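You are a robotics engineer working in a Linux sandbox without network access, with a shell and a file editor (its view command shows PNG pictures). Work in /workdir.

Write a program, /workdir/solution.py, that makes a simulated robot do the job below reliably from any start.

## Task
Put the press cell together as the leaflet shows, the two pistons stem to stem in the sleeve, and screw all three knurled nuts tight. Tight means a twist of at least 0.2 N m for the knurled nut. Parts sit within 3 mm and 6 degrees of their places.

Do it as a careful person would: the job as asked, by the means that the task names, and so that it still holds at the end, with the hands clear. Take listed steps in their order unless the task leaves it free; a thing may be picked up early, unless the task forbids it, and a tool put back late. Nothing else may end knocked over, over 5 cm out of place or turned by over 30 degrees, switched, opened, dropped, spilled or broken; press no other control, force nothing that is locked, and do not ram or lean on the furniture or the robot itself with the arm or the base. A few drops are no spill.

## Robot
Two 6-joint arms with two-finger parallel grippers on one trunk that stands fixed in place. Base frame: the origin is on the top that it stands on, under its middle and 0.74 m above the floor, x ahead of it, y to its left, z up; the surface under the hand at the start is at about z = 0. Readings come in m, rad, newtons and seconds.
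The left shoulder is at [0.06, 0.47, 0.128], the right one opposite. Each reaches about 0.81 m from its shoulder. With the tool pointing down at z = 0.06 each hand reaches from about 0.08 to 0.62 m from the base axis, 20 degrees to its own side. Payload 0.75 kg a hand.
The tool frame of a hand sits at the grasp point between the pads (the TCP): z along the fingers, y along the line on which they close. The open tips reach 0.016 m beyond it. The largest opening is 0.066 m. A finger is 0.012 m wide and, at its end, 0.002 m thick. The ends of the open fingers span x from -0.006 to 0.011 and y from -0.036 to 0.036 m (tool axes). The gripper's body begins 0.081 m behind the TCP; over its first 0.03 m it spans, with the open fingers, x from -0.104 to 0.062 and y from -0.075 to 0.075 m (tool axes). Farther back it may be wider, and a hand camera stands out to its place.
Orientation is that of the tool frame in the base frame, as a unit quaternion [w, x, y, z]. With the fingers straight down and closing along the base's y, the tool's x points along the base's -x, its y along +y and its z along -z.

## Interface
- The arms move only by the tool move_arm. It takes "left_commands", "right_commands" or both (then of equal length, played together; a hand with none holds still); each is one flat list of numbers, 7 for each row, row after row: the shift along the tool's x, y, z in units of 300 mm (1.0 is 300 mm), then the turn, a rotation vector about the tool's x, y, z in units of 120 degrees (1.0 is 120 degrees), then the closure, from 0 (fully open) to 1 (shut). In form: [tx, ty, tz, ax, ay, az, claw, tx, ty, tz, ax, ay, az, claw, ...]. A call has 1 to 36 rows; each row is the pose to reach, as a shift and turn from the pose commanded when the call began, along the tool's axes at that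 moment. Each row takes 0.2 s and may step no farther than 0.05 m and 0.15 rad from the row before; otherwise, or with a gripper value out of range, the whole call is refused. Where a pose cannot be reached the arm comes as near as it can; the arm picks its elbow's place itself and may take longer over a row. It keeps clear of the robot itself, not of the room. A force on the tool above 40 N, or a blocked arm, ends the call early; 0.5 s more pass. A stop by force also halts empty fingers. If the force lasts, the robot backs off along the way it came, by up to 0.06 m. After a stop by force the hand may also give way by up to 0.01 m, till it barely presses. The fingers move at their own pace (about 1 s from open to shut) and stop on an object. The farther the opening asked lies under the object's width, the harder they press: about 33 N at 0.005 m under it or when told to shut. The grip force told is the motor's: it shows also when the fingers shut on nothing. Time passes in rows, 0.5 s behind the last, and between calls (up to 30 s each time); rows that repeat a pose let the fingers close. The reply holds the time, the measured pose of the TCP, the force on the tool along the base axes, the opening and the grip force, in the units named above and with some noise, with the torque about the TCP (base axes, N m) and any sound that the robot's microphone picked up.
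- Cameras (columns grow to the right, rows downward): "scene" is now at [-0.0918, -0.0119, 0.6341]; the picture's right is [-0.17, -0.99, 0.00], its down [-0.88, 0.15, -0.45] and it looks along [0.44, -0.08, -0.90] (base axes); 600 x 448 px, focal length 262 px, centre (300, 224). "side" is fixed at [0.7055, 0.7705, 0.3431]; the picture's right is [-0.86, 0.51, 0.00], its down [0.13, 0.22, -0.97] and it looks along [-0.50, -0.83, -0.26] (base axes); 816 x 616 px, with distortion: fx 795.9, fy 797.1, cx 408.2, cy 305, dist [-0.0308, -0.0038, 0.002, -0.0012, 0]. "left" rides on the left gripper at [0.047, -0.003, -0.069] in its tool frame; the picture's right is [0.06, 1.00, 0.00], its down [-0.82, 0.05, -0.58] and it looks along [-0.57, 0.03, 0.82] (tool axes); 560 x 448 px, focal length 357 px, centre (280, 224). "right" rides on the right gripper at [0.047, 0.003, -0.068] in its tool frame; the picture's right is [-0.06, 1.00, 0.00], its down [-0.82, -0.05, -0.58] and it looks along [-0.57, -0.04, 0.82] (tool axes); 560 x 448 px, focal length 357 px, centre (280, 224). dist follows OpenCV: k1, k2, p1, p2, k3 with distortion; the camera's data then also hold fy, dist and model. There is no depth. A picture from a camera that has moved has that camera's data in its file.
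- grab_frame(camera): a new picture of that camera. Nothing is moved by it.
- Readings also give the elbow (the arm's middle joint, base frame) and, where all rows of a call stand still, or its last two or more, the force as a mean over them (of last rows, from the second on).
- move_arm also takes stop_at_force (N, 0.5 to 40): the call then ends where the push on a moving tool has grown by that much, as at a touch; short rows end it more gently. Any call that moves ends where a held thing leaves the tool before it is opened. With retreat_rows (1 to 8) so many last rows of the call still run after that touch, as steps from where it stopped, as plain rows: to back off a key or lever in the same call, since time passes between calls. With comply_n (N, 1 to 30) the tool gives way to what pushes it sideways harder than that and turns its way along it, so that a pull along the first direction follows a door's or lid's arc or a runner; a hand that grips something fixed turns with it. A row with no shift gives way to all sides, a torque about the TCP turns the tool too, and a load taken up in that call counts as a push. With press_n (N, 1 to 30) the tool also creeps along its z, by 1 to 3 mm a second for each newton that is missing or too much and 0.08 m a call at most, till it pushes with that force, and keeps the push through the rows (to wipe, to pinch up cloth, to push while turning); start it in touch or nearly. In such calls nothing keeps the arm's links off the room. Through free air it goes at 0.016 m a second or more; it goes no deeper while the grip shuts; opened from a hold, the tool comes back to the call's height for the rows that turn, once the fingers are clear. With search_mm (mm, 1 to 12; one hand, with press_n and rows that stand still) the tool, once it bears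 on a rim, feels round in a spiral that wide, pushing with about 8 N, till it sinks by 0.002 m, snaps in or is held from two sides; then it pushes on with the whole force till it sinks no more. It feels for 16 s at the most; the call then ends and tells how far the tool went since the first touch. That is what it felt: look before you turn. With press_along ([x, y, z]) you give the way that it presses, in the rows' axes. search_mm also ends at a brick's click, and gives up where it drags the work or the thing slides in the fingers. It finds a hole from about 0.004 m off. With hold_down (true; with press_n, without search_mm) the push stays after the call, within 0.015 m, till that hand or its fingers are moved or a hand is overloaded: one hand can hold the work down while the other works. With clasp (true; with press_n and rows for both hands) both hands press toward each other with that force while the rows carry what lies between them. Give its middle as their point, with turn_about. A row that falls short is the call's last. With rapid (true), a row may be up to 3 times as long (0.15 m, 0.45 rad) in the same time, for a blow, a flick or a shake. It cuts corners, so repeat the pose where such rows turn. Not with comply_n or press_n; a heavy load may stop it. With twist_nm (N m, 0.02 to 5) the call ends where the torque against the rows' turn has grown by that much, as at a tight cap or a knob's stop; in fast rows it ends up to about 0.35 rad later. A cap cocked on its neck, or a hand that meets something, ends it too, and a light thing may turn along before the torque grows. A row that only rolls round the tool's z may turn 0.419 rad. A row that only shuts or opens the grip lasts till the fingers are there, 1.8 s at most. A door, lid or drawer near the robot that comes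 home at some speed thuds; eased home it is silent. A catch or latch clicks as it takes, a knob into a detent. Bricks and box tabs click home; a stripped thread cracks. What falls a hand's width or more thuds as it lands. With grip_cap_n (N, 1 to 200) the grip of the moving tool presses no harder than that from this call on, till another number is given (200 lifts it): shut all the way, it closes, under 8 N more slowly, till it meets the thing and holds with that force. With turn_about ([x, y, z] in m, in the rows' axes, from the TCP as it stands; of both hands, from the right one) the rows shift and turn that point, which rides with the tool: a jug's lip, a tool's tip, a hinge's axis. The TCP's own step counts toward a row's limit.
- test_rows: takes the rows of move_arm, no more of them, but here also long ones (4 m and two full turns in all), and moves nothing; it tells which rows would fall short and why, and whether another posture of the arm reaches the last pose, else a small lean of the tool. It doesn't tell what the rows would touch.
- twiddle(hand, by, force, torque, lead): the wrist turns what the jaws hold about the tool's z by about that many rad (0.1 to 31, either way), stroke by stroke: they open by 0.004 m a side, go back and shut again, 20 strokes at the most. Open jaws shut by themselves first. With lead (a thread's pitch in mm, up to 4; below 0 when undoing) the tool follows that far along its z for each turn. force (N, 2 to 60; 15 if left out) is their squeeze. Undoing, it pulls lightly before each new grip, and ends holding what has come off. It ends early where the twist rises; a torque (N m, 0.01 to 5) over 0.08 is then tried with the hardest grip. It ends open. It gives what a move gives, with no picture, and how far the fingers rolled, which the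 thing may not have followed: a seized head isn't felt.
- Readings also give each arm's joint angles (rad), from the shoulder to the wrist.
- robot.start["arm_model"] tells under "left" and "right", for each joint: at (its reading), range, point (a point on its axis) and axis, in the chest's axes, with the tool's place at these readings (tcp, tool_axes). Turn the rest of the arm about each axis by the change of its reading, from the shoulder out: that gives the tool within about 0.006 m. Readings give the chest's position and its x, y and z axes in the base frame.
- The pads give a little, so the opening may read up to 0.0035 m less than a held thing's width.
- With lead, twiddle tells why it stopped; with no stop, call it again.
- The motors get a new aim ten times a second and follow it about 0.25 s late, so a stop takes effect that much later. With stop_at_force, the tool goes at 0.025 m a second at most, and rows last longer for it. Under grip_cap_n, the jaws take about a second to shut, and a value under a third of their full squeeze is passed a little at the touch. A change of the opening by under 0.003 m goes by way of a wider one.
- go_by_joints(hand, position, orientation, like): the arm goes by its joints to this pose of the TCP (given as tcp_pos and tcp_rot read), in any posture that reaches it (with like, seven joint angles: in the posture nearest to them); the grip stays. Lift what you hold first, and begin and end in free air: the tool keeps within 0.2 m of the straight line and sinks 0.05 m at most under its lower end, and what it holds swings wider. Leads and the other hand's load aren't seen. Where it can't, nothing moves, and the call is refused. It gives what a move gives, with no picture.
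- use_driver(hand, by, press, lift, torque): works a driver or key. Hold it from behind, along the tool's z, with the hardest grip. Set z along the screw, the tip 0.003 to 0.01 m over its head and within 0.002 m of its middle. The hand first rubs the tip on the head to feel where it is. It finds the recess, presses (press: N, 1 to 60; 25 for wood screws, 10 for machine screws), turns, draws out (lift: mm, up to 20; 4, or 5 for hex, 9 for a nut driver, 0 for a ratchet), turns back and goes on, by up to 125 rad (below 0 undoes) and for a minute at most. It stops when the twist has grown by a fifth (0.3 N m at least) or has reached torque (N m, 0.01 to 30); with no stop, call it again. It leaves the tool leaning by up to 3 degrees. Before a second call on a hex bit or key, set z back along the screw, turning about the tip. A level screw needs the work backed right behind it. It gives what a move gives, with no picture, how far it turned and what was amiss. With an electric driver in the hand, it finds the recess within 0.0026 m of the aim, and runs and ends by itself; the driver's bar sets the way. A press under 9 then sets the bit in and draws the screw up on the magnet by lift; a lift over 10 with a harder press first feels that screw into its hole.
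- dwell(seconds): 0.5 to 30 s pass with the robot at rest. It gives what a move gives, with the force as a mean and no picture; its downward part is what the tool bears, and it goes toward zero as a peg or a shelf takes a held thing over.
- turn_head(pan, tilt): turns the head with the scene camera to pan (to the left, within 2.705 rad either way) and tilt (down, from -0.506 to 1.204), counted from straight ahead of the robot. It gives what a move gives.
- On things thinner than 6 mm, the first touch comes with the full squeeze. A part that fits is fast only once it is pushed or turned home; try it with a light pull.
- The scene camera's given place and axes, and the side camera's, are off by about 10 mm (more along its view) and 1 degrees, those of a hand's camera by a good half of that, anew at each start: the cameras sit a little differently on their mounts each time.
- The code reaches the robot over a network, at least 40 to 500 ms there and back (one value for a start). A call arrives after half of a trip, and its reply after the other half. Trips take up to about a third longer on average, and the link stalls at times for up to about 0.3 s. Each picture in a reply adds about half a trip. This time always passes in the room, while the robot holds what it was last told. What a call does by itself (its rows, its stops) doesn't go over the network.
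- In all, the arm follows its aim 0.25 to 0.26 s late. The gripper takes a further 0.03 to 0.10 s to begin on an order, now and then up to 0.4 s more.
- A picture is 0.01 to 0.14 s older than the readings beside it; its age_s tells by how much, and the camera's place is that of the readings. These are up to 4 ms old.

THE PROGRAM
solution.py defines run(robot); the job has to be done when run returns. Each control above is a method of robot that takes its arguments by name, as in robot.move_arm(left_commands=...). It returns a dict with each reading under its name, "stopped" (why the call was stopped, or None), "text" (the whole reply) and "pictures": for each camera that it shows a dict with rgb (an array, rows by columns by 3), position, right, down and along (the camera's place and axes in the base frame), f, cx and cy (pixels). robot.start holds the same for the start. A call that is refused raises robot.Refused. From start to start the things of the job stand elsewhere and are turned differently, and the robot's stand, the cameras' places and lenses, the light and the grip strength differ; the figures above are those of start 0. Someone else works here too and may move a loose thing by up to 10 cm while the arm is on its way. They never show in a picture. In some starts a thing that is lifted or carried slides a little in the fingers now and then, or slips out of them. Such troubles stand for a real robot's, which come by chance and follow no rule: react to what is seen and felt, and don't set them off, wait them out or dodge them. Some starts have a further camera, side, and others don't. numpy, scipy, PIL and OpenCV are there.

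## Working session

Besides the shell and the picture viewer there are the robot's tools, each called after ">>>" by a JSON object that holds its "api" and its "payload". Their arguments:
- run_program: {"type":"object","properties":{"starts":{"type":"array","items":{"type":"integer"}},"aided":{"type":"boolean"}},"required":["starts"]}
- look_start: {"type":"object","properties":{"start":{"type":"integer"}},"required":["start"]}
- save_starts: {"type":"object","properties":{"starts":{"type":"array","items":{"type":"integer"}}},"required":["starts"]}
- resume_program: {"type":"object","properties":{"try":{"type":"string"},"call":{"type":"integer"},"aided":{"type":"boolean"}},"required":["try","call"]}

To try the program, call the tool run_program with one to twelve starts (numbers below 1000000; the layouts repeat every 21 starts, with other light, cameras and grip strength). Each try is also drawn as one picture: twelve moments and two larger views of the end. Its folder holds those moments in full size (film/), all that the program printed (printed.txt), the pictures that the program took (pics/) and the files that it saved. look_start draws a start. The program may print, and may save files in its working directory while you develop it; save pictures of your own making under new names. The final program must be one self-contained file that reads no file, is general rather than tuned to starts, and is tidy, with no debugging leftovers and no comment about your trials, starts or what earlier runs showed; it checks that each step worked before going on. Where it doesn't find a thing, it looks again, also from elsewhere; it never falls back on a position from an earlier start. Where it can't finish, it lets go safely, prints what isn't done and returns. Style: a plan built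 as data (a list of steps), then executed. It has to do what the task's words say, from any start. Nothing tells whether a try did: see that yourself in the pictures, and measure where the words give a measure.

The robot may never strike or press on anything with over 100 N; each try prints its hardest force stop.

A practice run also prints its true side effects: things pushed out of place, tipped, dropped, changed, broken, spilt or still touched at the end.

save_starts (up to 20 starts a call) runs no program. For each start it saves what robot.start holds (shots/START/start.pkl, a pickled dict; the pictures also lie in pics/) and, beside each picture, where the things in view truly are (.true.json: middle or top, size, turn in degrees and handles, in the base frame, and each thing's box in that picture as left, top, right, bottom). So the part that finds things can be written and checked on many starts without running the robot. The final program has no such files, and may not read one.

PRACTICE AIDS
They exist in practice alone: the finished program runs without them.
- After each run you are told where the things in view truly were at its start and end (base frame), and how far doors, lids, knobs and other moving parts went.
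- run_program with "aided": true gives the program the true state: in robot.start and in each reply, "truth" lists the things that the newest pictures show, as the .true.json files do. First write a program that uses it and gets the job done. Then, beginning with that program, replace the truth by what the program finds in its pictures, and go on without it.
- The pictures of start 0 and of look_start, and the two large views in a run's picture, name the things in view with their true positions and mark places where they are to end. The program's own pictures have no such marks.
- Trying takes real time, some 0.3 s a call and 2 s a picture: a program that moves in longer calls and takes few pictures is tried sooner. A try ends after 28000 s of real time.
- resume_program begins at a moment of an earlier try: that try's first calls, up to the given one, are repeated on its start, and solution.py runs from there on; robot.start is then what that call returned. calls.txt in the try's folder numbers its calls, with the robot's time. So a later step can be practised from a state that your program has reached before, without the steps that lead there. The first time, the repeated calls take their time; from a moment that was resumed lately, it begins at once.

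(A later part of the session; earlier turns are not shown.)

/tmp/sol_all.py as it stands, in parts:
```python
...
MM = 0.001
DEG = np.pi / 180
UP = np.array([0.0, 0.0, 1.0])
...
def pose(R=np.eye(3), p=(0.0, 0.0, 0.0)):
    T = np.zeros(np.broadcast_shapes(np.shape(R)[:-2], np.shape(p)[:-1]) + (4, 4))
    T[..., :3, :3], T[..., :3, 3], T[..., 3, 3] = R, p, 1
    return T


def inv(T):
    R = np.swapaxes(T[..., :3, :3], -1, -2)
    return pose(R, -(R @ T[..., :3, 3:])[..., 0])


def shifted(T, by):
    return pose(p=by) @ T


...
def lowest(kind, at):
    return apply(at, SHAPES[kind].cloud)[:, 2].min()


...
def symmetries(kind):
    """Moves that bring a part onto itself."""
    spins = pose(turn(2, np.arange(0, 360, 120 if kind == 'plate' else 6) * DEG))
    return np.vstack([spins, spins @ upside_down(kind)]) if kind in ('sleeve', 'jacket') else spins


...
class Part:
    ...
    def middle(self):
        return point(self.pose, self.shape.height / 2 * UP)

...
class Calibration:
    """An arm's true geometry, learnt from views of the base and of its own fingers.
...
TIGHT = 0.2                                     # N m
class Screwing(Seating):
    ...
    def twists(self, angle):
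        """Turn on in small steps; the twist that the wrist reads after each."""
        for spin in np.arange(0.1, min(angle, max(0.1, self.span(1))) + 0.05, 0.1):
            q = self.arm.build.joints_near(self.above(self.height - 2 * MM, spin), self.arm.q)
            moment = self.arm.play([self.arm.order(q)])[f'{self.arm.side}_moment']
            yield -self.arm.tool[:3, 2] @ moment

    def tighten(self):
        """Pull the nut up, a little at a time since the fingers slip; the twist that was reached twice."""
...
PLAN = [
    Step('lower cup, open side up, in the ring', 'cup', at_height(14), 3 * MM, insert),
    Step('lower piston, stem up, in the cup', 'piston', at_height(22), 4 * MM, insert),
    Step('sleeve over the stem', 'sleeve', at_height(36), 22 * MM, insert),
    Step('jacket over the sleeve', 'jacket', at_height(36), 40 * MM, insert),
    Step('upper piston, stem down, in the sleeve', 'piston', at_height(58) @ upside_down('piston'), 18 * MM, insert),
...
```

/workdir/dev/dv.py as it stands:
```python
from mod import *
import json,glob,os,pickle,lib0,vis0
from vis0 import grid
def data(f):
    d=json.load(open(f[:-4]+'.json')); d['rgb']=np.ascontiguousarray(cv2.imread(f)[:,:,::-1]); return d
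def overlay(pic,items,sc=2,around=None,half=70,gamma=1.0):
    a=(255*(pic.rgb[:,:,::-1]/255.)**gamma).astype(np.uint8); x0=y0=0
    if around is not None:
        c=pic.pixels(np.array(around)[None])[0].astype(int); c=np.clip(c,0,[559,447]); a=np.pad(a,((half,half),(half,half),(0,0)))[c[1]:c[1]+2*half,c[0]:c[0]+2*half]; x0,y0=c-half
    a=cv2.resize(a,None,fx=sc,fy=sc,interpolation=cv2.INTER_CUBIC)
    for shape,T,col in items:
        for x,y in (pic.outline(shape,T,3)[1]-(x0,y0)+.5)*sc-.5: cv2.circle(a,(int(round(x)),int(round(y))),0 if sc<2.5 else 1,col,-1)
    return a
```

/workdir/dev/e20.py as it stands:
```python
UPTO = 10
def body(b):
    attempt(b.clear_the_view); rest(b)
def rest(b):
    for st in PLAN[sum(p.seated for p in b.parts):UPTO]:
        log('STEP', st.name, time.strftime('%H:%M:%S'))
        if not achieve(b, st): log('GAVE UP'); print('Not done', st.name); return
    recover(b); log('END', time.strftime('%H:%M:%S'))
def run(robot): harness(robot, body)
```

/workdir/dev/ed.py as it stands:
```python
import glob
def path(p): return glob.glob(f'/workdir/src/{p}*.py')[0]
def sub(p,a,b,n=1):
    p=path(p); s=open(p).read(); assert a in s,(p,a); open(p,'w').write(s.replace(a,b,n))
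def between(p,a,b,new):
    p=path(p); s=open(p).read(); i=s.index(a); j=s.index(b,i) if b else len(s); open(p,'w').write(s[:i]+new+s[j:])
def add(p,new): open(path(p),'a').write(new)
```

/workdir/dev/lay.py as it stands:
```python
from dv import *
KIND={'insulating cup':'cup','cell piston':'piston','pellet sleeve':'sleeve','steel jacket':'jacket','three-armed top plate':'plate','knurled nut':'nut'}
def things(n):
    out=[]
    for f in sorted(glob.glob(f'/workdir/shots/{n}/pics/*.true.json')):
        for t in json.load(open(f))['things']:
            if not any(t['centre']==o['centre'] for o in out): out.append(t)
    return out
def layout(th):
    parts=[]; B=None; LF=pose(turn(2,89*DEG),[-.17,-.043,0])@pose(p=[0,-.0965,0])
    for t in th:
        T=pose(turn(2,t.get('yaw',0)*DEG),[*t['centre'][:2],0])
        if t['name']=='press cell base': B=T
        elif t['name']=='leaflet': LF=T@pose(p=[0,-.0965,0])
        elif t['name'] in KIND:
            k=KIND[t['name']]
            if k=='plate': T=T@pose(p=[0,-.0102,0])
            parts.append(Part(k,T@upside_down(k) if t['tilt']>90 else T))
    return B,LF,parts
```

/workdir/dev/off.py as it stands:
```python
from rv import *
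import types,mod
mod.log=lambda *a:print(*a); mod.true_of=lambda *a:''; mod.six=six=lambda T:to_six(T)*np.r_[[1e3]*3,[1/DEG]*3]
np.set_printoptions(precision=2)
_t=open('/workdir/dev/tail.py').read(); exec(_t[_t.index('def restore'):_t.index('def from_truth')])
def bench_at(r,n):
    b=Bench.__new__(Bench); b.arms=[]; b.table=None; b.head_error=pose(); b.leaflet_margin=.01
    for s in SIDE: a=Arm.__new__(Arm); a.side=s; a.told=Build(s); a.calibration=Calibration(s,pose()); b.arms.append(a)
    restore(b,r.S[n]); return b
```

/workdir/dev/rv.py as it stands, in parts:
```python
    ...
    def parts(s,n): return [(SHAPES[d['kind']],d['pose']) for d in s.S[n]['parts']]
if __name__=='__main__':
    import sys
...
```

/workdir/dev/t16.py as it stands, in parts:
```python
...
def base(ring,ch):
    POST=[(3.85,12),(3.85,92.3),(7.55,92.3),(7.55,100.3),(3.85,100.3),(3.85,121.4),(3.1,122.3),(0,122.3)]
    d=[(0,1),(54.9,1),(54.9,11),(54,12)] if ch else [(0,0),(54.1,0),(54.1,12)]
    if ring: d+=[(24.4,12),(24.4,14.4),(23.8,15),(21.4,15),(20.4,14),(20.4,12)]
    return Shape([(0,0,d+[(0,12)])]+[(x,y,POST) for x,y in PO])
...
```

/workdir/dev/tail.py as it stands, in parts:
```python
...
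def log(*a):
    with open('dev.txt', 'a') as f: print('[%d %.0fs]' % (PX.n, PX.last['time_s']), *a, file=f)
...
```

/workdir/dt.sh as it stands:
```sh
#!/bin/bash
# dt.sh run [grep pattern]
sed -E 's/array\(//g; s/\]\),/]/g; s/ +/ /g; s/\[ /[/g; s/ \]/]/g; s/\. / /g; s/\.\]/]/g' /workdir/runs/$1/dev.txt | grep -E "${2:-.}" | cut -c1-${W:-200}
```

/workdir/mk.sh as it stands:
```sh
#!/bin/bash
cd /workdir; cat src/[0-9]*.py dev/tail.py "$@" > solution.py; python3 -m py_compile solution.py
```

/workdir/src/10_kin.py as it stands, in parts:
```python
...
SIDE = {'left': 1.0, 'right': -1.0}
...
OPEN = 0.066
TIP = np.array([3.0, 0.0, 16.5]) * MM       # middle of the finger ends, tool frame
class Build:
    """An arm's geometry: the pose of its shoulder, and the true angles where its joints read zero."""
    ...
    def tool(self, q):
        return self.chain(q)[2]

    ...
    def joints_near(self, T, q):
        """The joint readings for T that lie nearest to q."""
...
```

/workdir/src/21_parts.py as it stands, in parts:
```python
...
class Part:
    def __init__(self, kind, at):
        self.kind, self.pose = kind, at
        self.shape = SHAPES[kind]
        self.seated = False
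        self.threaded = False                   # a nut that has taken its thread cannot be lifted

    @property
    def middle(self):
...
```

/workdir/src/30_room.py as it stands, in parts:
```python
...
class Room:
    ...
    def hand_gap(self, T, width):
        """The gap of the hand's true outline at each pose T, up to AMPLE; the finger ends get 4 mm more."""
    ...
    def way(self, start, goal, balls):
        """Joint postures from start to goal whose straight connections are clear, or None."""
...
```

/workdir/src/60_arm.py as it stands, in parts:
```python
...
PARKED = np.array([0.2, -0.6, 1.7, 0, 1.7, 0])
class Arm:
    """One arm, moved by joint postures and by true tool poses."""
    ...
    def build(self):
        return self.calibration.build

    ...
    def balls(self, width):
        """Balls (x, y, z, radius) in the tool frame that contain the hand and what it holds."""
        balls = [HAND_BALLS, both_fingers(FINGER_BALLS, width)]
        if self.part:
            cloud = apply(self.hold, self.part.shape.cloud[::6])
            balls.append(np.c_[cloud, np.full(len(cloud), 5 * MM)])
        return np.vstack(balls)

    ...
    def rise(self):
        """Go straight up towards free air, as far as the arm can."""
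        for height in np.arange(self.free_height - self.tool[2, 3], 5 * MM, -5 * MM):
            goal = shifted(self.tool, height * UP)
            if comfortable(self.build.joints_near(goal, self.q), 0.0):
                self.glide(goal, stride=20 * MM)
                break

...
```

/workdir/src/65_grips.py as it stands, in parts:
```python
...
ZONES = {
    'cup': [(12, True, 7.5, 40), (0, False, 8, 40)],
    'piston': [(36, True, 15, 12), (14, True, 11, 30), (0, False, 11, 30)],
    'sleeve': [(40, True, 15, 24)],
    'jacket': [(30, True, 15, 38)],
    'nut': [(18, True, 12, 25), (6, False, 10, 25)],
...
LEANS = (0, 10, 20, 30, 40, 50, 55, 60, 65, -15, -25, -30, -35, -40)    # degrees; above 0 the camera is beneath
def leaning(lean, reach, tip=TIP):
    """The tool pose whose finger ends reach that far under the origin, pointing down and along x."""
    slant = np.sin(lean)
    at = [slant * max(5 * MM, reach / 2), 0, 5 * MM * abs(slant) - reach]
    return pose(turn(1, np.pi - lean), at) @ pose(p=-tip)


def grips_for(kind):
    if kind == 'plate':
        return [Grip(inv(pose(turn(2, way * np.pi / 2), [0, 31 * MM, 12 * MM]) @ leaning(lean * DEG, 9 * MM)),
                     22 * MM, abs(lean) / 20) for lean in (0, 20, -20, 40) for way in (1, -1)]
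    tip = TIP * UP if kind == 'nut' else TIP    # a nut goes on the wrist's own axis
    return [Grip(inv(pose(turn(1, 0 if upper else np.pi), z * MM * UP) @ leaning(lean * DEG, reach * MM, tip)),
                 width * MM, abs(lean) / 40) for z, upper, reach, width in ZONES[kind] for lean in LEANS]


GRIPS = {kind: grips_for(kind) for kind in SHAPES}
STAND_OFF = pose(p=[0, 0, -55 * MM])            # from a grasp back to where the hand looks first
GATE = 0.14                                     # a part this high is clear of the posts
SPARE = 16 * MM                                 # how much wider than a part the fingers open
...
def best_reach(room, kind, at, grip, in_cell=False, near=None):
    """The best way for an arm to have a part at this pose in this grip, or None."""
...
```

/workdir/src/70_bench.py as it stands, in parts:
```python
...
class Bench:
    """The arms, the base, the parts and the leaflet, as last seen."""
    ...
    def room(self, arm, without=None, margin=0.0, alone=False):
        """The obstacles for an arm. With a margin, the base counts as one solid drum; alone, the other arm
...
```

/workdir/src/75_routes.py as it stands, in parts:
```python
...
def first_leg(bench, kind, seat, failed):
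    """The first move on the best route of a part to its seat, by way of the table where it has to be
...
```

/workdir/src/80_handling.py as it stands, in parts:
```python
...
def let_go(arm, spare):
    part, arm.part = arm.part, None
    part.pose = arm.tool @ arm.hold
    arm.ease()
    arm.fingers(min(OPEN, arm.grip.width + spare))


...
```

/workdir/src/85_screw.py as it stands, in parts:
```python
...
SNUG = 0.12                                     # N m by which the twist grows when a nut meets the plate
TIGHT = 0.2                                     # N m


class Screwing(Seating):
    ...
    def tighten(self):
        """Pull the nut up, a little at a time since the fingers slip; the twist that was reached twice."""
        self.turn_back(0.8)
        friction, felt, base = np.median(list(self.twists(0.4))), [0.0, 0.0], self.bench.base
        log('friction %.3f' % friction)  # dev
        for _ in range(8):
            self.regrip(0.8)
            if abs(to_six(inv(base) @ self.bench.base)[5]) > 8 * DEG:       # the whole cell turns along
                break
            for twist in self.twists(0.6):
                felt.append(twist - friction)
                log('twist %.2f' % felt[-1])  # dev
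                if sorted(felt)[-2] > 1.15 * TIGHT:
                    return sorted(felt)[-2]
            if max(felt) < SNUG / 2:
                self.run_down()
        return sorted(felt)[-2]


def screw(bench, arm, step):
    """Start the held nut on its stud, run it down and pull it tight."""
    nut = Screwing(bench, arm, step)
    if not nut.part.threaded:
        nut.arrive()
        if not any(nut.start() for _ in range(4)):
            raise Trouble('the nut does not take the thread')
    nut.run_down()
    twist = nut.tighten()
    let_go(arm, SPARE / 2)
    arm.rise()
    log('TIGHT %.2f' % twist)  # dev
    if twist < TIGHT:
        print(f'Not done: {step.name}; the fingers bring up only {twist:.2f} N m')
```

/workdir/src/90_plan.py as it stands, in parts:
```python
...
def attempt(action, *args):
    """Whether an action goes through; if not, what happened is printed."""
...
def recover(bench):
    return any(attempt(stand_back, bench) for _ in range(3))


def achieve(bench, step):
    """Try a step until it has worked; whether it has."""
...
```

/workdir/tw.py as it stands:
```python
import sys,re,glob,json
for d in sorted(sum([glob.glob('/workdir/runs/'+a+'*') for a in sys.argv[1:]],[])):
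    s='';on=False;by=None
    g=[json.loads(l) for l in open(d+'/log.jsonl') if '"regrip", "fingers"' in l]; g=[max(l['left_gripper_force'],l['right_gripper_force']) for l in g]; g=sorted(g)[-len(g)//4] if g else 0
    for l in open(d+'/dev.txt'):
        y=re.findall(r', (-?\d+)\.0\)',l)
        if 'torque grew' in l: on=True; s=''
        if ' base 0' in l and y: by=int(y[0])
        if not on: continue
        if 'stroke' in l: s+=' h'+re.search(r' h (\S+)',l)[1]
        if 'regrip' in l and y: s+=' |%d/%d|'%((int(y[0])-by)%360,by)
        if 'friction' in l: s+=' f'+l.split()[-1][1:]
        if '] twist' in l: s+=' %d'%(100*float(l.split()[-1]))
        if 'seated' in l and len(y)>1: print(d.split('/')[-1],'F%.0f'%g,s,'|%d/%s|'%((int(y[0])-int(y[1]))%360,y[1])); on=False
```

```bash
cd /workdir/dev; cat > plan_all.py <<'E'
from off import *
from lay import things,layout
import sys,time
mod.log=lambda *a:None
def fresh(n):
    b=Bench.__new__(Bench); b.arms=[]; b.leaflet_margin=.01
    for s in SIDE:
        a=Arm.__new__(Arm); a.side=s; a.told=Build(s); a.calibration=Calibration(s,pose()); a.q=PARKED; a.part=a.grip=a.hold=None; a.width=OPEN; b.arms.append(a)
    b.base,b.leaflet,b.parts=layout(things(n))
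    b.table = cv2.convexHull((np.array([p.middle[:2] for p in b.parts] + [b.base[:2, 3], (0.06, .47), (0.06, -.47), (.16, .47), (.16, -.47)]) / MM).astype(np.float32))
    return b
def simulate(b):
    out=[]
    for st in PLAN:
        for _ in range(5):
            t=time.time()
            try: leg=first_leg(b,st.kind,st.seat,[])
            except Trouble as e: return out+['FAIL '+str(e)]
            a,p,g=leg.arm,leg.part,leg.grip; k=[x is g for x in GRIPS[st.kind]].index(True)
            r0=best_reach(b.room(a,without=p),p.kind,p.pose,g); w0=b.room(a,margin=.002).way(PARKED,a.build.joints_near(r0.tool@STAND_OFF,r0.q),a.balls(g.width+SPARE))
            a.part,a.hold=p,g.hold; at=b.base@st.seat if leg.rest is None else leg.rest
            r1=best_reach(b.room(a),p.kind,at,g,leg.rest is None); h=GATE-lowest(st.kind,st.seat) if leg.rest is None else .045
            w1=b.room(a,margin=.002).way(a.build.joints_near(shifted(r0.tool,.045*UP),r0.q),a.build.joints_near(shifted(r1.tool,h*UP),r1.q),a.balls(g.width))
            out.append('%s%s%d/%d:%.0f,%.0f%s%s'%(st.kind[:3] if leg.rest is None else '>',a.side[0].upper(),k//len(LEANS),LEANS[k%len(LEANS)],r0.cost,r1.cost,'' if w0 else ' NOWAY0','' if w1 else ' NOWAY1'))
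            a.part=None; p.pose=at
            if leg.rest is None: p.seated=True; break
        else: return out+['LOOP']
    return out
if __name__=='__main__':
    for n in map(int,sys.argv[1:]):
        t=time.time(); print(n,*simulate(fresh(n)),'%.0fs'%(time.time()-t),flush=True)
E
(timeout 550 python3 plan_all.py $(seq 0 2 20) > /tmp/a.txt 2>&1 &  timeout 550 python3 plan_all.py $(seq 1 2 20) > /tmp/b.txt 2>&1; wait); sort -n /tmp/a.txt /tmp/b.txt
```

```text
0 cupR0/60:3,3 pisR0/55:3,6 sleR0/-15:2,3 jacR0/-15:2,3 >L0/-35:3,3 pisL2/50:2,3 cupR1/-15:3,3 plaL0/40:3,3 >L0/0:2,2 nutR0/0:3,19 >L0/0:2,2 nutR0/0:3,19 >L0/-15:3,2 nutR0/0:3,19 36s
1 cupR0/55:3,4 pisR0/55:3,8 sleR0/-15:3,3 jacR0/-15:3,3 >R0/50:3,3 pisR2/-30:3,2 cupR1/-15:3,3 plaR0/10:3,2 nutR0/0:2,19 nutR0/0:2,19 nutR0/10:3,45 22s
2 cupL0/60:3,3 pisR0/55:3,6 sleL0/30:2,3 jacL0/-15:2,3 >L0/-30:2,3 pisR2/-30:3,2 cupR1/-15:3,3 plaR0/10:3,3 nutR0/0:2,19 nutR0/0:2,19 >R0/-15:2,2 nutR0/0:2,19 23s
3 cupL0/55:3,4 pisR0/55:3,6 sleL0/-15:2,3 jacL0/-15:2,3 >R0/-30:2,3 pisR2/50:2,3 cupR1/-15:3,3 plaR0/10:3,3 nutR0/0:2,20 nutR0/0:2,20 nutR0/0:3,19 20s
4 cupR0/55:3,3 pisR0/55:3,6 sleR0/-15:2,3 jacR0/-15:2,3 >R0/-35:2,3 pisR2/-40:3,3 cupR1/-15:3,3 plaR0/10:3,3 nutR0/0:2,20 nutR0/0:2,19 nutR0/0:2,19 17s
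5 cupR0/55:3,3 pisR0/55:3,6 sleR0/-15:3,3 jacL0/-15:2,3 >R0/65:2,2 pisR2/-30:2,2 cupR1/-15:3,3 plaR0/10:3,3 nutR0/0:2,19 nutR0/0:2,30 nutR0/0:2,19 17s
6 cupR0/55:4,4 pisR0/55:3,8 sleR0/-25:2,2 jacR0/-15:2,3 >R0/-35:2,3 pisR2/-35:3,2 cupR1/-15:3,3 plaR0/10:3,2 nutR0/0:2,19 nutR0/0:2,19 nutR0/0:2,19 16s
7 cupL0/55:3,4 pisR0/65:2,7 sleR0/-15:2,3 jacL0/-15:2,3 >R0/65:2,3 pisL2/-30:2,3 cupR1/-15:3,3 plaR0/10:3,3 nutR0/0:2,20 nutR0/0:2,20 nutR0/0:2,19 17s
8 cupL0/55:3,3 pisL0/55:3,7 sleL0/-15:2,3 jacL0/-15:2,3 >R0/-30:2,3 pisL2/-30:3,3 >R1/0:3,3 cupL1/20:3,3 >R0/10:3,3 plaL0/10:3,3 >R0/0:2,3 nutL0/0:3,19 >R0/0:2,3 nutL0/0:3,19 >R0/0:2,3 nutL0/0:3,20 35s
9 cupL0/55:3,4 pisL0/55:3,7 sleL0/30:2,3 jacR0/-15:2,3 >R0/65:2,3 pisR2/-40:3,2 cupR1/-15:3,3 plaR0/10:3,2 nutR0/0:2,19 nutR0/0:2,19 nutR0/0:3,19 17s
10 cupR0/55:3,3 pisR0/55:3,6 sleR0/-15:2,3 jacL0/60:2,4 >R0/-30:2,3 pisR2/-40:3,2 cupR1/-15:3,3 plaR0/10:3,3 nutR0/0:2,19 nutR0/0:3,19 >R0/-25:3,2 nutR0/0:2,19 19s
11 cupL0/60:4,3 pisL0/55:2,6 sleL0/-15:2,3 jacL0/55:3,3 >R0/-30:2,3 pisL2/-30:3,2 cupL1/-15:3,3 plaL0/0:4,3 nutL0/0:2,19 nutL0/0:2,19 nutL0/0:3,19 19s
12 cupR0/60:3,4 FAIL no arm can bring a piston to its seat 3s
13 cupL0/55:3,3 pisR0/55:2,7 sleR0/-15:2,3 jacL0/-15:2,3 >R0/-30:2,3 pisL2/-30:2,3 cupR1/-15:3,3 plaR0/10:3,3 nutR0/0:2,19 nutR0/0:2,20 nutR0/0:3,19 17s
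14 cupL0/55:3,4 pisL0/65:3,7 sleL0/-15:2,3 jacL0/-15:3,3 >R0/-30:2,3 pisL2/-30:2,3 cupR1/20:3,3 plaR0/30:4,3 nutR0/0:2,20 >R0/0:2,2 nutL0/0:3,20 >R0/0:2,2 nutL0/0:3,19 26s
15 cupR0/55:3,3 pisR0/55:3,6 sleR0/-15:2,3 jacR0/-15:2,3 >L0/-30:2,3 pisL2/50:2,3 cupL1/-15:3,3 plaR0/10:3,3 nutL0/0:2,20 nutL0/0:2,20 nutL0/0:2,20 19s
16 cupL0/60:3,4 pisL0/55:3,7 sleR0/-15:2,3 jacL0/-15:2,4 >R0/-40:2,3 pisR2/-30:3,2 cupR1/-15:3,3 plaR0/10:3,2 nutR0/0:2,19 nutR0/0:2,19 nutR0/0:2,19 15s
17 cupR0/55:5,3 pisR0/55:2,6 sleR0/-15:2,3 jacR0/-15:2,3 >R0/50:3,2 pisR2/-35:2,2 cupR1/-15:3,3 plaL0/40:3,3 nutR0/0:3,19 nutR0/0:3,19 >L0/0:2,3 nutR0/0:3,19 24s
18 cupR0/55:3,3 pisR0/55:2,6 sleR0/-15:2,3 jacR0/-15:2,3 >R0/-30:2,3 pisR2/50:2,3 cupR1/-15:3,3 plaR0/10:4,3 nutR0/0:2,19 nutR0/0:2,19 nutL0/0:3,25 19s
19 cupR0/60:3,3 pisR0/55:3,7 sleL0/-15:2,3 jacL0/-15:2,3 >R0/-30:3,3 pisR2/65:2,3 cupR1/-15:3,3 plaR0/10:3,3 nutR0/0:2,20 >R0/-25:2,3 nutL0/0:2,20 >L0/-25:3,2 nutL0/0:2,19 30s
20 cupL0/55:3,3 pisR0/55:3,7 sleR0/-25:2,3 jacL0/-15:3,3 >R0/-35:2,3 pisR2/-40:3,3 cupR1/-25:3,3 plaR0/40:3,3 >R0/0:2,2 nutL0/0:3,19 >R0/0:2,2 nutL0/0:3,19 >R0/0:2,2 nutL0/0:3,19 31s
```

```bash
cd /workdir/dev; cat > t1.py <<'E'
from plan_all import *
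b=fresh(12); b.parts=[Part('cup',b.base@PLAN[0].seat)]; b.leaflet=None; a=b.arms[0]; room=b.room(a)
at=b.base@PLAN[1].seat
for z,reach,w in ((36,15,12),(36,11,12),(14,8,30),(14,7,30)):
  for lean in (0,10,20,30,40,50,55,60,65,-15,-25,-30,-40):
    hold=inv(pose(p=z*MM*UP)@leaning(lean*DEG,reach*MM)); T=at@symmetries('piston')[:20]@inv(hold)
    g=np.min([room.hand_gap(shifted(T,h*UP),ww*MM) for h in np.linspace(0,.11,12) for ww in (w,w+8)],0)*1e3
    if g.max()>1: print(z,reach,'%3d'%lean,' '.join('%2d'%x if x>0 else ' .' for x in g))
E
timeout 300 python3 t1.py; cd ..; ./dt.sh 027_start12 'leg pis' | head -2
```

```text
36 15   0  1  1  .  .  .  .  .  .  .  1  1  1  0  .  .  .  .  .  0  1
36 15  10  .  1  0  .  .  .  .  .  0  1  .  .  .  .  .  .  .  .  .  .
36 15  50  .  .  .  .  .  3  .  .  .  .  .  .  .  .  .  .  .  .  .  .
36 15  55  .  .  .  .  .  3  .  .  .  .  .  .  .  .  .  .  .  .  .  .
36 15  60  .  .  .  .  .  3  .  .  .  .  .  .  .  .  .  .  .  .  .  .
36 15  65  .  .  .  .  .  3  .  .  .  .  .  .  .  .  .  .  .  .  .  .
36 15 -15  .  .  .  .  .  .  .  .  .  .  .  .  .  .  0  2  0  .  .  .
36 11   0  1  1  .  .  .  .  .  .  .  1  1  1  0  .  .  .  .  .  0  1
36 11  10  0  1  1  .  .  .  .  .  1  1  0  .  .  .  .  .  .  .  .  .
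36 11  20  .  .  .  .  0  4  0  .  .  .  .  .  .  .  .  .  .  .  .  .
36 11  30  .  .  .  .  .  1  .  .  .  .  .  .  .  .  .  .  .  .  .  .
36 11  40  .  .  .  .  .  1  .  .  .  .  .  .  .  .  .  .  .  .  .  .
36 11  50  .  .  .  .  .  3  .  .  .  .  .  .  .  .  .  .  .  .  .  .
36 11  55  .  .  .  .  .  3  .  .  .  .  .  .  .  .  .  .  .  .  .  .
36 11  60  .  .  .  .  .  3  .  .  .  .  .  .  .  .  .  .  .  .  .  .
36 11  65  .  .  .  .  .  3  .  .  .  .  .  .  .  .  .  0  .  .  .  .
36 11 -15  .  .  .  .  .  .  .  .  .  .  .  .  .  .  0  5  0  .  .  .
36 11 -25  .  .  .  .  .  .  .  .  .  .  .  .  .  .  .  1  .  .  .  .
36 11 -30  .  .  .  .  .  .  .  .  .  .  .  .  .  .  .  1  .  .  .  .
36 11 -40  .  .  .  .  .  .  .  .  .  .  .  .  .  .  .  1  .  .  .  .
14 8  50  .  .  .  3  3  2  3  3  .  .  .  .  .  .  .  .  .  .  .  .
14 8  55  .  .  .  2  5  5  5  2  .  .  .  .  .  .  .  .  .  .  .  .
14 8  60  .  .  .  2  5  5  5  2  .  .  .  .  .  .  .  .  .  .  .  .
14 8  65  .  .  .  2  5  5  5  2  .  .  .  .  .  .  .  .  .  .  .  .
14 7  50  .  .  .  3  3  3  3  3  .  .  .  .  .  .  .  .  .  .  .  .
14 7  55  .  .  .  2  6  6  6  2  .  .  .  .  .  .  .  .  .  .  .  .
14 7  60  .  .  .  2  6  6  6  2  .  .  .  .  .  .  .  .  .  .  .  .
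14 7  65  .  .  .  2  6  6  6  2  .  .  .  .  .  .  .  .  .  .  .  .
[165 395s] leg piston [227.3 -60.8 17.7] left grip 0 65 cost 3.4 5.0 0.0 None
[244 554s] leg piston [41.7 -322.1 18.2] right grip 0 -30 cost 2.4 3.3 31.1 ([214.6, -22.8, 15] [0.3, -1 , 0]))
```

```bash
cd /workdir/dev; cat > p1.py <<'E'
from ed import *
sub('65',"[(36, True, 15, 12), (14, True, 11, 30), (0, False, 11, 30)]","[(36, True, 15, 12), (14, True, 7.5, 30), (0, False, 11, 30), (36, True, 10.5, 12)]")
sub('85',"""        friction, felt, base = np.median(list(self.twists(0.4))), [0.0, 0.0], self.bench.base
""","""        friction = max(WRIST_FRICTION, np.median(list(self.twists(0.4))))       # felt with open fingers
        felt, base = [0.0, 0.0], self.bench.base
""")
sub('85',"""TIGHT = 0.2                                     # N m
""","""TIGHT = 0.2                                     # N m
WRIST_FRICTION = 0.03                           # N m that the wrist's reading holds at the least
""")
E
python3 p1.py; (timeout 550 python3 plan_all.py $(seq 0 2 20) > /tmp/a.txt 2>&1 &  timeout 550 python3 plan_all.py $(seq 1 2 20) > /tmp/b.txt 2>&1; wait); sort -n /tmp/a.txt /tmp/b.txt | cut -d' ' -f1-8; grep -c 'FAIL\|NOWAY\|LOOP' /tmp/a.txt /tmp/b.txt; cd ..; python3 tw.py 027 | cut -c1-200
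```

```text
0 cupR0/60:3,3 pisR3/-15:2,4 sleR0/-15:2,3 jacR0/-15:2,3 >L3/-35:3,2 pisL2/50:2,3 cupR1/-15:3,3
1 cupR0/55:3,4 pisR3/-15:2,4 sleR0/-15:3,3 jacR0/-15:3,3 >R3/50:3,2 pisR2/-30:3,2 cupR1/-15:3,3
2 cupL0/60:3,3 pisR3/-15:2,4 sleL0/30:2,3 jacL0/-15:2,3 >L3/-30:2,2 pisR2/-30:3,2 cupR1/-15:3,3
3 cupL0/55:3,4 pisR3/-15:2,5 sleL0/-15:2,3 jacL0/-15:2,3 >R3/-30:2,2 pisR2/50:2,3 cupR1/-15:3,3
4 cupR0/55:3,3 pisR3/-15:2,5 sleR0/-15:2,3 jacR0/-15:2,3 >R3/-40:2,3 pisR2/-35:3,3 cupR1/-15:3,3
5 cupR0/55:3,3 pisR3/-15:2,4 sleR0/-15:3,3 jacL0/-15:2,3 >R3/65:2,2 pisR2/-30:2,2 cupR1/-15:3,3
6 cupR0/55:4,4 pisR3/-15:2,4 sleR0/-25:2,2 jacR0/-15:2,3 >R3/-35:2,3 pisR2/-35:3,2 cupR1/-15:3,3
7 cupL0/55:3,4 pisR3/-15:2,5 sleR0/-15:2,3 jacL0/-15:2,3 >R3/65:2,3 pisL2/-30:2,3 cupR1/-15:3,3
8 cupL0/55:3,3 pisL3/-15:2,5 sleL0/-15:2,3 jacL0/-15:2,3 >R3/-30:2,3 pisL2/-30:3,3 >R1/0:3,3
9 cupL0/55:3,4 pisR3/-15:2,4 sleL0/30:2,3 jacR0/-15:2,3 >R3/65:2,2 pisR2/-40:3,2 cupR1/-15:3,3
10 cupR0/55:3,3 pisR3/-15:2,4 sleR0/-15:2,3 jacL0/60:2,4 >R3/-40:3,3 pisR2/-30:3,2 cupR1/-15:3,3
11 cupL0/60:4,3 pisL3/-15:2,4 sleL0/-15:2,3 jacL0/55:3,3 >R3/-30:2,3 pisL2/-30:3,2 cupL1/-15:3,3
12 cupR0/60:3,4 pisL3/20:2,5 sleR0/30:2,3 jacL0/20:2,3 >R3/-30:2,3 pisL2/-30:3,3 cupR1/-25:3,3
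13 cupL0/55:3,3 pisR3/-15:2,5 sleR0/-15:2,3 jacL0/-15:2,3 >R3/-30:2,3 pisL2/-30:2,3 cupR1/-15:3,3
14 cupL0/55:3,4 pisR3/20:2,5 sleL0/-15:2,3 jacL0/-15:3,3 >R3/-30:3,3 pisL2/-30:2,3 cupR1/20:3,3
15 cupR0/55:3,3 pisR3/-15:2,5 sleR0/-15:2,3 jacR0/-15:2,3 >L3/65:2,2 pisL2/-30:3,3 cupL1/-15:3,3
16 cupL0/60:3,4 pisR3/-15:2,4 sleR0/-15:2,3 jacL0/-15:2,4 >R3/-40:3,3 pisR2/-30:3,2 cupR1/-15:3,3
17 cupR0/55:5,3 pisR3/-15:2,4 sleR0/-15:2,3 jacR0/-15:2,3 >R3/55:3,2 pisR2/-35:2,2 cupR1/-15:3,3
18 cupR0/55:3,3 pisR3/-15:2,5 sleR0/-15:2,3 jacR0/-15:2,3 >R3/50:3,2 pisR2/-30:2,2 cupR1/-15:3,3
19 cupR0/60:3,3 pisL3/-15:2,5 sleL0/-15:2,3 jacL0/-15:2,3 >R3/-30:2,2 pisR2/65:2,3 cupR1/-15:3,3
20 cupL0/55:3,3 pisL3/-15:3,4 sleR0/-25:2,3 jacL0/-15:3,3 >R3/-40:2,3 pisR2/-35:3,3 cupR1/-25:3,3
/tmp/a.txt:0
/tmp/b.txt:0
027_start0 F33  h0.0 f.025 |148/62| 33 44 |141/61|
027_start0 F33  h0.0 f.054 |315/61| 35 22 14 12 26 |314/61|
027_start0 F33  h0.0 f.020 |237/60| 19 15 26 33 |233/60|
027_start10 F33  h0.0 f.036 |54/-49| 17 25 34 |47/-49|
027_start10 F33  h0.0 f.030 |177/-49| 28 28 |174/-49|
027_start10 F33  h0.0 f.056 |108/-51| 31 34 |102/-51|
027_start11 F23  h0.0 f0.000 |56/173| 27 12 20 16 28 |55/173|
027_start11 F23  h0.0 f.030 |148/173| 12 22 16 14 26 25 |146/167|
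027_start11 F23  h0.0 f.006 |305/169| 26 19 16 9 19 19 |301/169| 14 16 31 |301/169|
027_start12 F28  h0.0 f.025 |70/-93| 23 28 38 |59/-93|
027_start12 F28  h0.0 f.030 |36/-96| 24 28 |27/-96|
027_start12 F28  h0.0 f.028 |31/-95| 12 20 28 28 |29/-97|
027_start13 F26  h0.0 f.015 |259/-166| 31 26 |256/-167|
027_start13 F26  h0.0 f.029 |27/-167| 17 12 20 22 26 19 |22/-167| 24 |21/-167|
027_start13 F26  h0.0 f.031 |174/-167| 16 15 24 32 |164/-167|
027_start14 F22  h0.0 f.019 |64/151| 19 28 18 17 17 34 |56/151|
027_start14 F22  h0.0 f.020 |69/150| 23 14 12 18 23 17 |68/150| 16 8 16 16 15 13 |67/150| 20 24 18 10 11 24 |66/150|
027_start14 F22  h0.0 f.025 |20/152| 24 18 14 17 24 |19/152|
027_start2 F25  h0.0 f.000 |184/115| 43 22 20 22 30 |182/115|
027_start2 F25  h0.0 f.036 |144/114| 12 17 31 35 |136/113|
027_start2 F25  h0.0 f.005 |205/112| 23 27 |204/112|
027_start5 F33  h0.0 f.004 |215/-109| 26 33 |212/-109|
027_start5 F33  h0.0 f.000 |222/-109| 26 39 |221/-109|
027_start5 F33  h0.0 f.051 |207/-111| 14 18 28 27 |198/-111|
027_start8 F33  h0.0 f.015 |28/-78| 28 18 14 37 |26/-78|
027_start8 F33  h0.0 f.041 |4/-82| 36 30 |359/-82|
027_start8 F33  h0.0 f.015 |21/-82| 28 32 |20/-82|
```

```bash
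cd /workdir; ls runs | sed -n '1,200p' | tr '\n' ' '; echo; for r in 022_start3 023_start3; do echo == $r; wc -l runs/$r/dev.txt; W=170 ./dt.sh $r | tail -32; done
```

```text
003_start7 004_start0 005_start0 006_start0 007_start0 007_start14 007_start2 008_start0 009_start0 010_start3 011_start3 012_start1 012_start11 012_start12 012_start19 012_start6 012_start8 013_start3 014_start3 015_start3 016_start3 017_start3 018_start3 019_start3 020_start3 021_start3 022_start3 023_start3 024_start0 024_start1 024_start10 024_start11 024_start2 024_start3 024_start4 024_start5 024_start6 024_start7 024_start8 024_start9 025_start1 025_start4 026_start1 026_start12 026_start4 026_start8 027_start0 027_start10 027_start11 027_start12 027_start13 027_start14 027_start2 027_start5 027_start6 027_start7 027_start8 027_start9 028_start9 029_start0 
== 022_start3
28 runs/022_start3/dev.txt
[360 702s] base 0.62 617 [3 2.1 0.3 0 0 -0.3] [270.6 -37 -0.3] ([273., -36., 62] 0, -59.0)
[365 710s] grip q5 -2.846 [-0.4 -0.1 1.8] [-2.4, -3.9, 0.8] [0.16, -0.08, 0.01] w 24.0 29.7 None ([310., -13., 124] 0, 143.0) ([273., -36., 62] 0, -59.0) 18
[367 714s] stroke 0.05 q5 1.150 [1 0.2 1.6] [-0.9, -2.6, 0.1] [0.09, -0.05, 0.05] w 24.0 30.1 None ([310., -14., 124] 0, -85.0) ([272., -36., 63] 0, -59.0) 34
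[373 721s] 0.08/11/24.0 0.07/7/24.0 0.10/12/24.0 0.16/12/24.0 0.18/15/24.0 0.24/23/24.0
[374 721s] steps q5 1.726 [1.4 0.1 1.1] [2.6, 5.8, 0.5] [-0.31, 0.15, 0.24] w 24.0 29.9 None ([310., -13., 123] 0, -116.0) ([273., -36., 62] 0, -59.0) 53
[377 724s] 0.26/17/24.0 0.31/27/24.0 0.28/26/24.0
[378 724s] steps q5 1.850 [1.3 0 1.2] [1.4, 3.5, 1.0] [-0.06, -0.04, 0.28] w 24.0 29.8 None ([310., -13., 123] 0, -119.0) ([273., -36., 62] 0, -59.0) 63
[381 728s] 0.24/18/24.0 0.20/18/24.0 0.21/16/24.0
[382 728s] steps q5 1.984 [1.3 -0.2 1.4] [-3.7, -6.4, 0.1] [0.26, -0.07, 0.21] w 24.0 30.3 None ([311., -13., 123] 0, -120.0) ([273., -36., 62] 0, -59.0) 73
[394 741s] 0.17/15/24.0 0.26/20/24.0 0.30/26/24.0 0.27/20/24.3 0.24/19/23.8 0.17/21/23.8 0.26/22/23.5 0.34/26/23.2 0.14/10/22.5 0.41/34/22.0 0.41/52/22.0 0.26/145/22.0
[395 741s] steps q5 3.039 [6.3 -3.8 2.2] [0.5, -4.8, -0.6] [0.07, -0.12, 0.26] w 22.0 29.4 None ([313., -25., 123] 0, -135.0) ([271., -41., 63] 0, -70.0) 112
[399 746s] base 0.34 693 [-1.3 -4.9 0.1 0 0 -0.3] [269.4 -41.8 -0.2] ([270., -41., 62] 0, -67.0)
[404 754s] grip q5 2.692 [1.7 -1.3 2.9] [-3.8, -5.9, -1.1] [0.19, -0.12, 0.0] w 21.5 29.8 None ([311., -23., 123] 0, -132.0) ([270., -41., 62] 0, -67.0) 132
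[404 754s] Traceback (most recent call last):
 File "solution.py", line 1534, in harness
 try: body(b)
 ~~~~^^^
 File "solution.py", line 1554, in body
 s.regrip(1.0); st('grip'); t = s.stroke(1.0, 0.1, twist_nm=tq); st('twist %.2f %.2f' % (tq, t))
 ~~~~~~~~^^^^^^^^^^^^^^^^^^^^^^^
 File "solution.py", line 1443, in stroke
 reply = self.spin(angle, height, height - LEAD * angle, swivel, **options)
 File "solution.py", line 1431, in spin
 reply = self.arm.glide(*goals, stride=0.1, swivel=0.44, rapid=swivel > 0.13, **options)
 File "solution.py", line 872, in glide
 raise Trouble(f'the {self.side} arm cannot follow a straight line here')
<run_path>.Trouble: the right arm cannot follow a straight line here
== 023_start3
27 runs/023_start3/dev.txt
[360 702s] base 0.62 635 [2.9 2.1 0.3 0 0 -0.3] [270.6 -37 -0.3] ([273., -36., 62] 0, -59.0)
[365 710s] grip q5 -2.847 [-0.3 0.2 2.1] [-2.4, -3.8, 1.0] [0.15, -0.12, 0.02] w 24.0 29.6 None ([310., -13., 124] 0, 143.0) ([273., -36., 62] 0, -59.0) 21
[367 714s] stroke 0.05 q5 1.148 [0.8 -0.1 2.2] [-8.3, -15.1, -3.9] [0.37, -0.22, 0.05] w 24.0 29.9 None ([309., -14., 124] 1, -85.0) ([272., -36., 63] 1, -59.0) 36
[368 717s] move_arm STOPPED stopped in row 8 (right hand): the torque grew by the amount asked; the commanded pose is now the measured one
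[369 717s] snug inf q5 1.841 [1.5 -0.3 1.2] [-0.7, -2.7, -0.3] [0.02, 0.1, -0.14] w 24.0 30.2 None ([310., -13., 123] 0, -120.0) ([273., -36., 62] 0, -59.0) 46
[374 723s] base 0.76 304 [0.8 1.3 0.6 0 -0 -0.2] [271.4 -35.7 0.3] ([273., -36., 62] 0, -59.0)
[379 731s] swivel 0.30 0.30 q5 1.503 [-0.9 -0 -0.3] [-4.8, -9.7, -1.4] [0.36, -0.04, 0.3] w 24.0 30.1 None ([311., -13., 123] 0, -124.0) ([272., -34., 62] 0, -62.0) 71
[383 736s] base 0.73 194 [-0.9 1.8 0.5 -0 -0 -2.7] [270.5 -33.9 0.8] ([272., -34., 62] 0, -62.0)
[387 743s] swivel 0.30 0.23 q5 1.224 [1.3 -0.7 0.8] [0.1, -1.5, 0.1] [0.12, 0.02, 0.23] w 24.0 30.1 None ([311., -13., 123] 0, -124.0) ([272., -34., 62] 0, -62.0) 93
[391 747s] base 0.74 208 [-0 -0.4 0.4 0 0 0.4] [270.5 -34.4 1.2] ([272., -34., 62] 0, -62.0)
[395 755s] swivel 0.10 0.26 q5 0.884 [-1.4 -0.1 -0.3] [-2.4, -3.7, 0.3] [0.32, -0.11, 0.26] w 24.0 29.6 None ([310., -13., 123] 0, -134.0) ([269., -28., 62] 0, -70.0) 116
[399 760s] base 0.32 293 [-4.5 2.7 -0.1 -0 -0 -0.8] [266 -31.6 1.1] ([269., -28., 62] 0, -70.0)
[403 769s] swivel 0.03 0.11 q5 0.553 [-4.5 0.4 0.3] [-0.9, 3.7, 4.8] [-0.62, 0.1, 0.11] w 23.8 29.7 None ([310., -11., 123] 1, -145.0) ([266., -18., 63] 1, -81.0) 145
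[407 774s] base 0.31 317 [-6.1 2.3 0.1 0 -0 0.6] [264.4 -32 1.3] ([266., -19., 62] 0, -81.0)
[412 785s] move_arm STOPPED stopped in row 7 (right hand): the torque grew by the amount asked; the commanded pose is now the measured one
[413 785s] twist 0.22 inf q5 0.254 [-1.9 0.3 1.8] [-4.7, -6.1, 0.2] [0.28, -0.03, -0.12] w 24.0 29.8 None ([309., -12., 123] 0, -146.0) ([266., -19., 62] 0, -81.0) 173
[418 790s] base 0.31 457 [-1.6 1.6 0.2 -0 -0.1 -0.1] [268.9 -32.7 1.4] ([266., -19., 62] 0, -81.0)
[424 803s] twist 0.26 0.20 q5 0.289 [-1.7 0.2 0.9] [-4.2, -7.6, 0.0] [0.33, -0.1, 0.2] w 24.0 30.3 None ([309., -12., 123] 0, -146.0) ([266., -19., 62] 0, -81.0) 207
[428 808s] base 0.29 433 [-2.7 0.4 0.1 -0 -0 -0.8] [267.7 -34 1.4] ([266., -19., 62] 0, -81.0)
[434 822s] twist 0.30 0.28 q5 0.321 [-2 0 0] [-6.6, -12.7, -2.2] [0.32, -0.15, 0.28] w 24.0 29.9 None ([309., -12., 123] 0, -147.0) ([266., -19., 62] 0, -81.0) 243
[438 826s] base 0.19 223 [-4 5.2 -0.1 -0 0 0] [266.5 -29.2 1.1] ([266., -19., 62] 0, -81.0)
[443 834s] -0.09/-13/24.0 -0.15/-16/24.0 -0.20/-14/24.0
[444 834s] steps q5 0.215 [-0.9 0.8 1] [-6.4, -10.5, -2.5] [0.2, -0.23, -0.2] w 24.0 29.9 None ([310., -13., 123] 0, -147.0) ([266., -19., 62] 0, -81.0) 267
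[447 837s] -0.25/-21/24.0 -0.27/-23/24.0 -0.26/-18/24.0
[448 837s] steps q5 0.113 [-0.9 1 1.1] [-1.6, -0.6, -0.2] [0.02, -0.21, -0.26] w 24.0 30.0 None ([310., -13., 123] 0, -146.0) ([266., -19., 62] 0, -81.0) 277
[451 841s] -0.27/-16/24.0 -0.20/-14/24.0 -0.16/-16/24.0
[452 841s] steps q5 -0.021 [-0.9 1 1.2] [-1.2, -1.6, 0.5] [0.11, -0.14, -0.16] w 24.0 30.8 None ([310., -13., 123] 0, -146.0) ([266., -19., 62] 0, -81.0) 286
```

```bash
cd /workdir/dev; cat > p1.py <<'E'
from ed import *
sub('65',"""                 width * MM, abs(lean) / 40) for z, upper, reach, width in ZONES[kind] for lean in LEANS]""","""                 width * MM, abs(lean) / 40 + (deepest - reach) / 5)
            for z, upper, reach, width in ZONES[kind] for lean in LEANS]""")
sub('65',"""    tip = TIP * UP if kind""","""    deepest = max(reach for _, _, reach, _ in ZONES[kind])
    tip = TIP * UP if kind""")
sub('21',"""cannot be lifted
""","""cannot be lifted
        self.twist = 0.0                        # N m with which a nut has been pulled up
""")
between('85',"    twist = nut.tighten()",None,"""    nut.part.twist = nut.tighten()
    let_go(arm, SPARE / 2)
    arm.rise()
    log('TIGHT %.2f' % nut.part.twist)  # dev
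""")
between('90',"def run(robot)",None,'''def run(robot):
    bench = Bench(robot)
    attempt(bench.clear_the_view)
    for number, step in enumerate(PLAN):
        print(step.name)
        if not achieve(bench, step):
            print('Not done: ' + '; '.join(left.name for left in PLAN[number:]))
            break
    recover(bench)
    for part in bench.parts:
        if part.threaded and part.twist < TIGHT:
            print(f'Not done: a nut is not tight, the fingers brought up only {part.twist:.2f} N m')
''')
E
python3 p1.py; timeout 200 python3 plan_all.py 12 9; cd ..; ./mk.sh dev/e20.py
```

```text
12 cupR0/60:3,4 pisL3/20:2,5 sleR0/30:2,3 jacL0/20:2,3 >R0/-30:2,3 pisL2/-30:3,3 cupR1/-25:3,3 plaR0/30:4,3 >R0/0:2,2 nutL0/10:3,57 >R0/0:2,2 nutL0/0:2,20 >R0/0:3,2 nutL0/0:2,20 34s
9 cupL0/55:3,4 pisR3/-15:2,4 sleL0/30:2,3 jacR0/-15:2,3 >R0/65:2,3 pisR2/-40:3,2 cupR1/-15:3,3 plaR0/10:3,2 nutR0/0:2,19 nutR0/0:2,19 nutR0/0:3,19 17s
```

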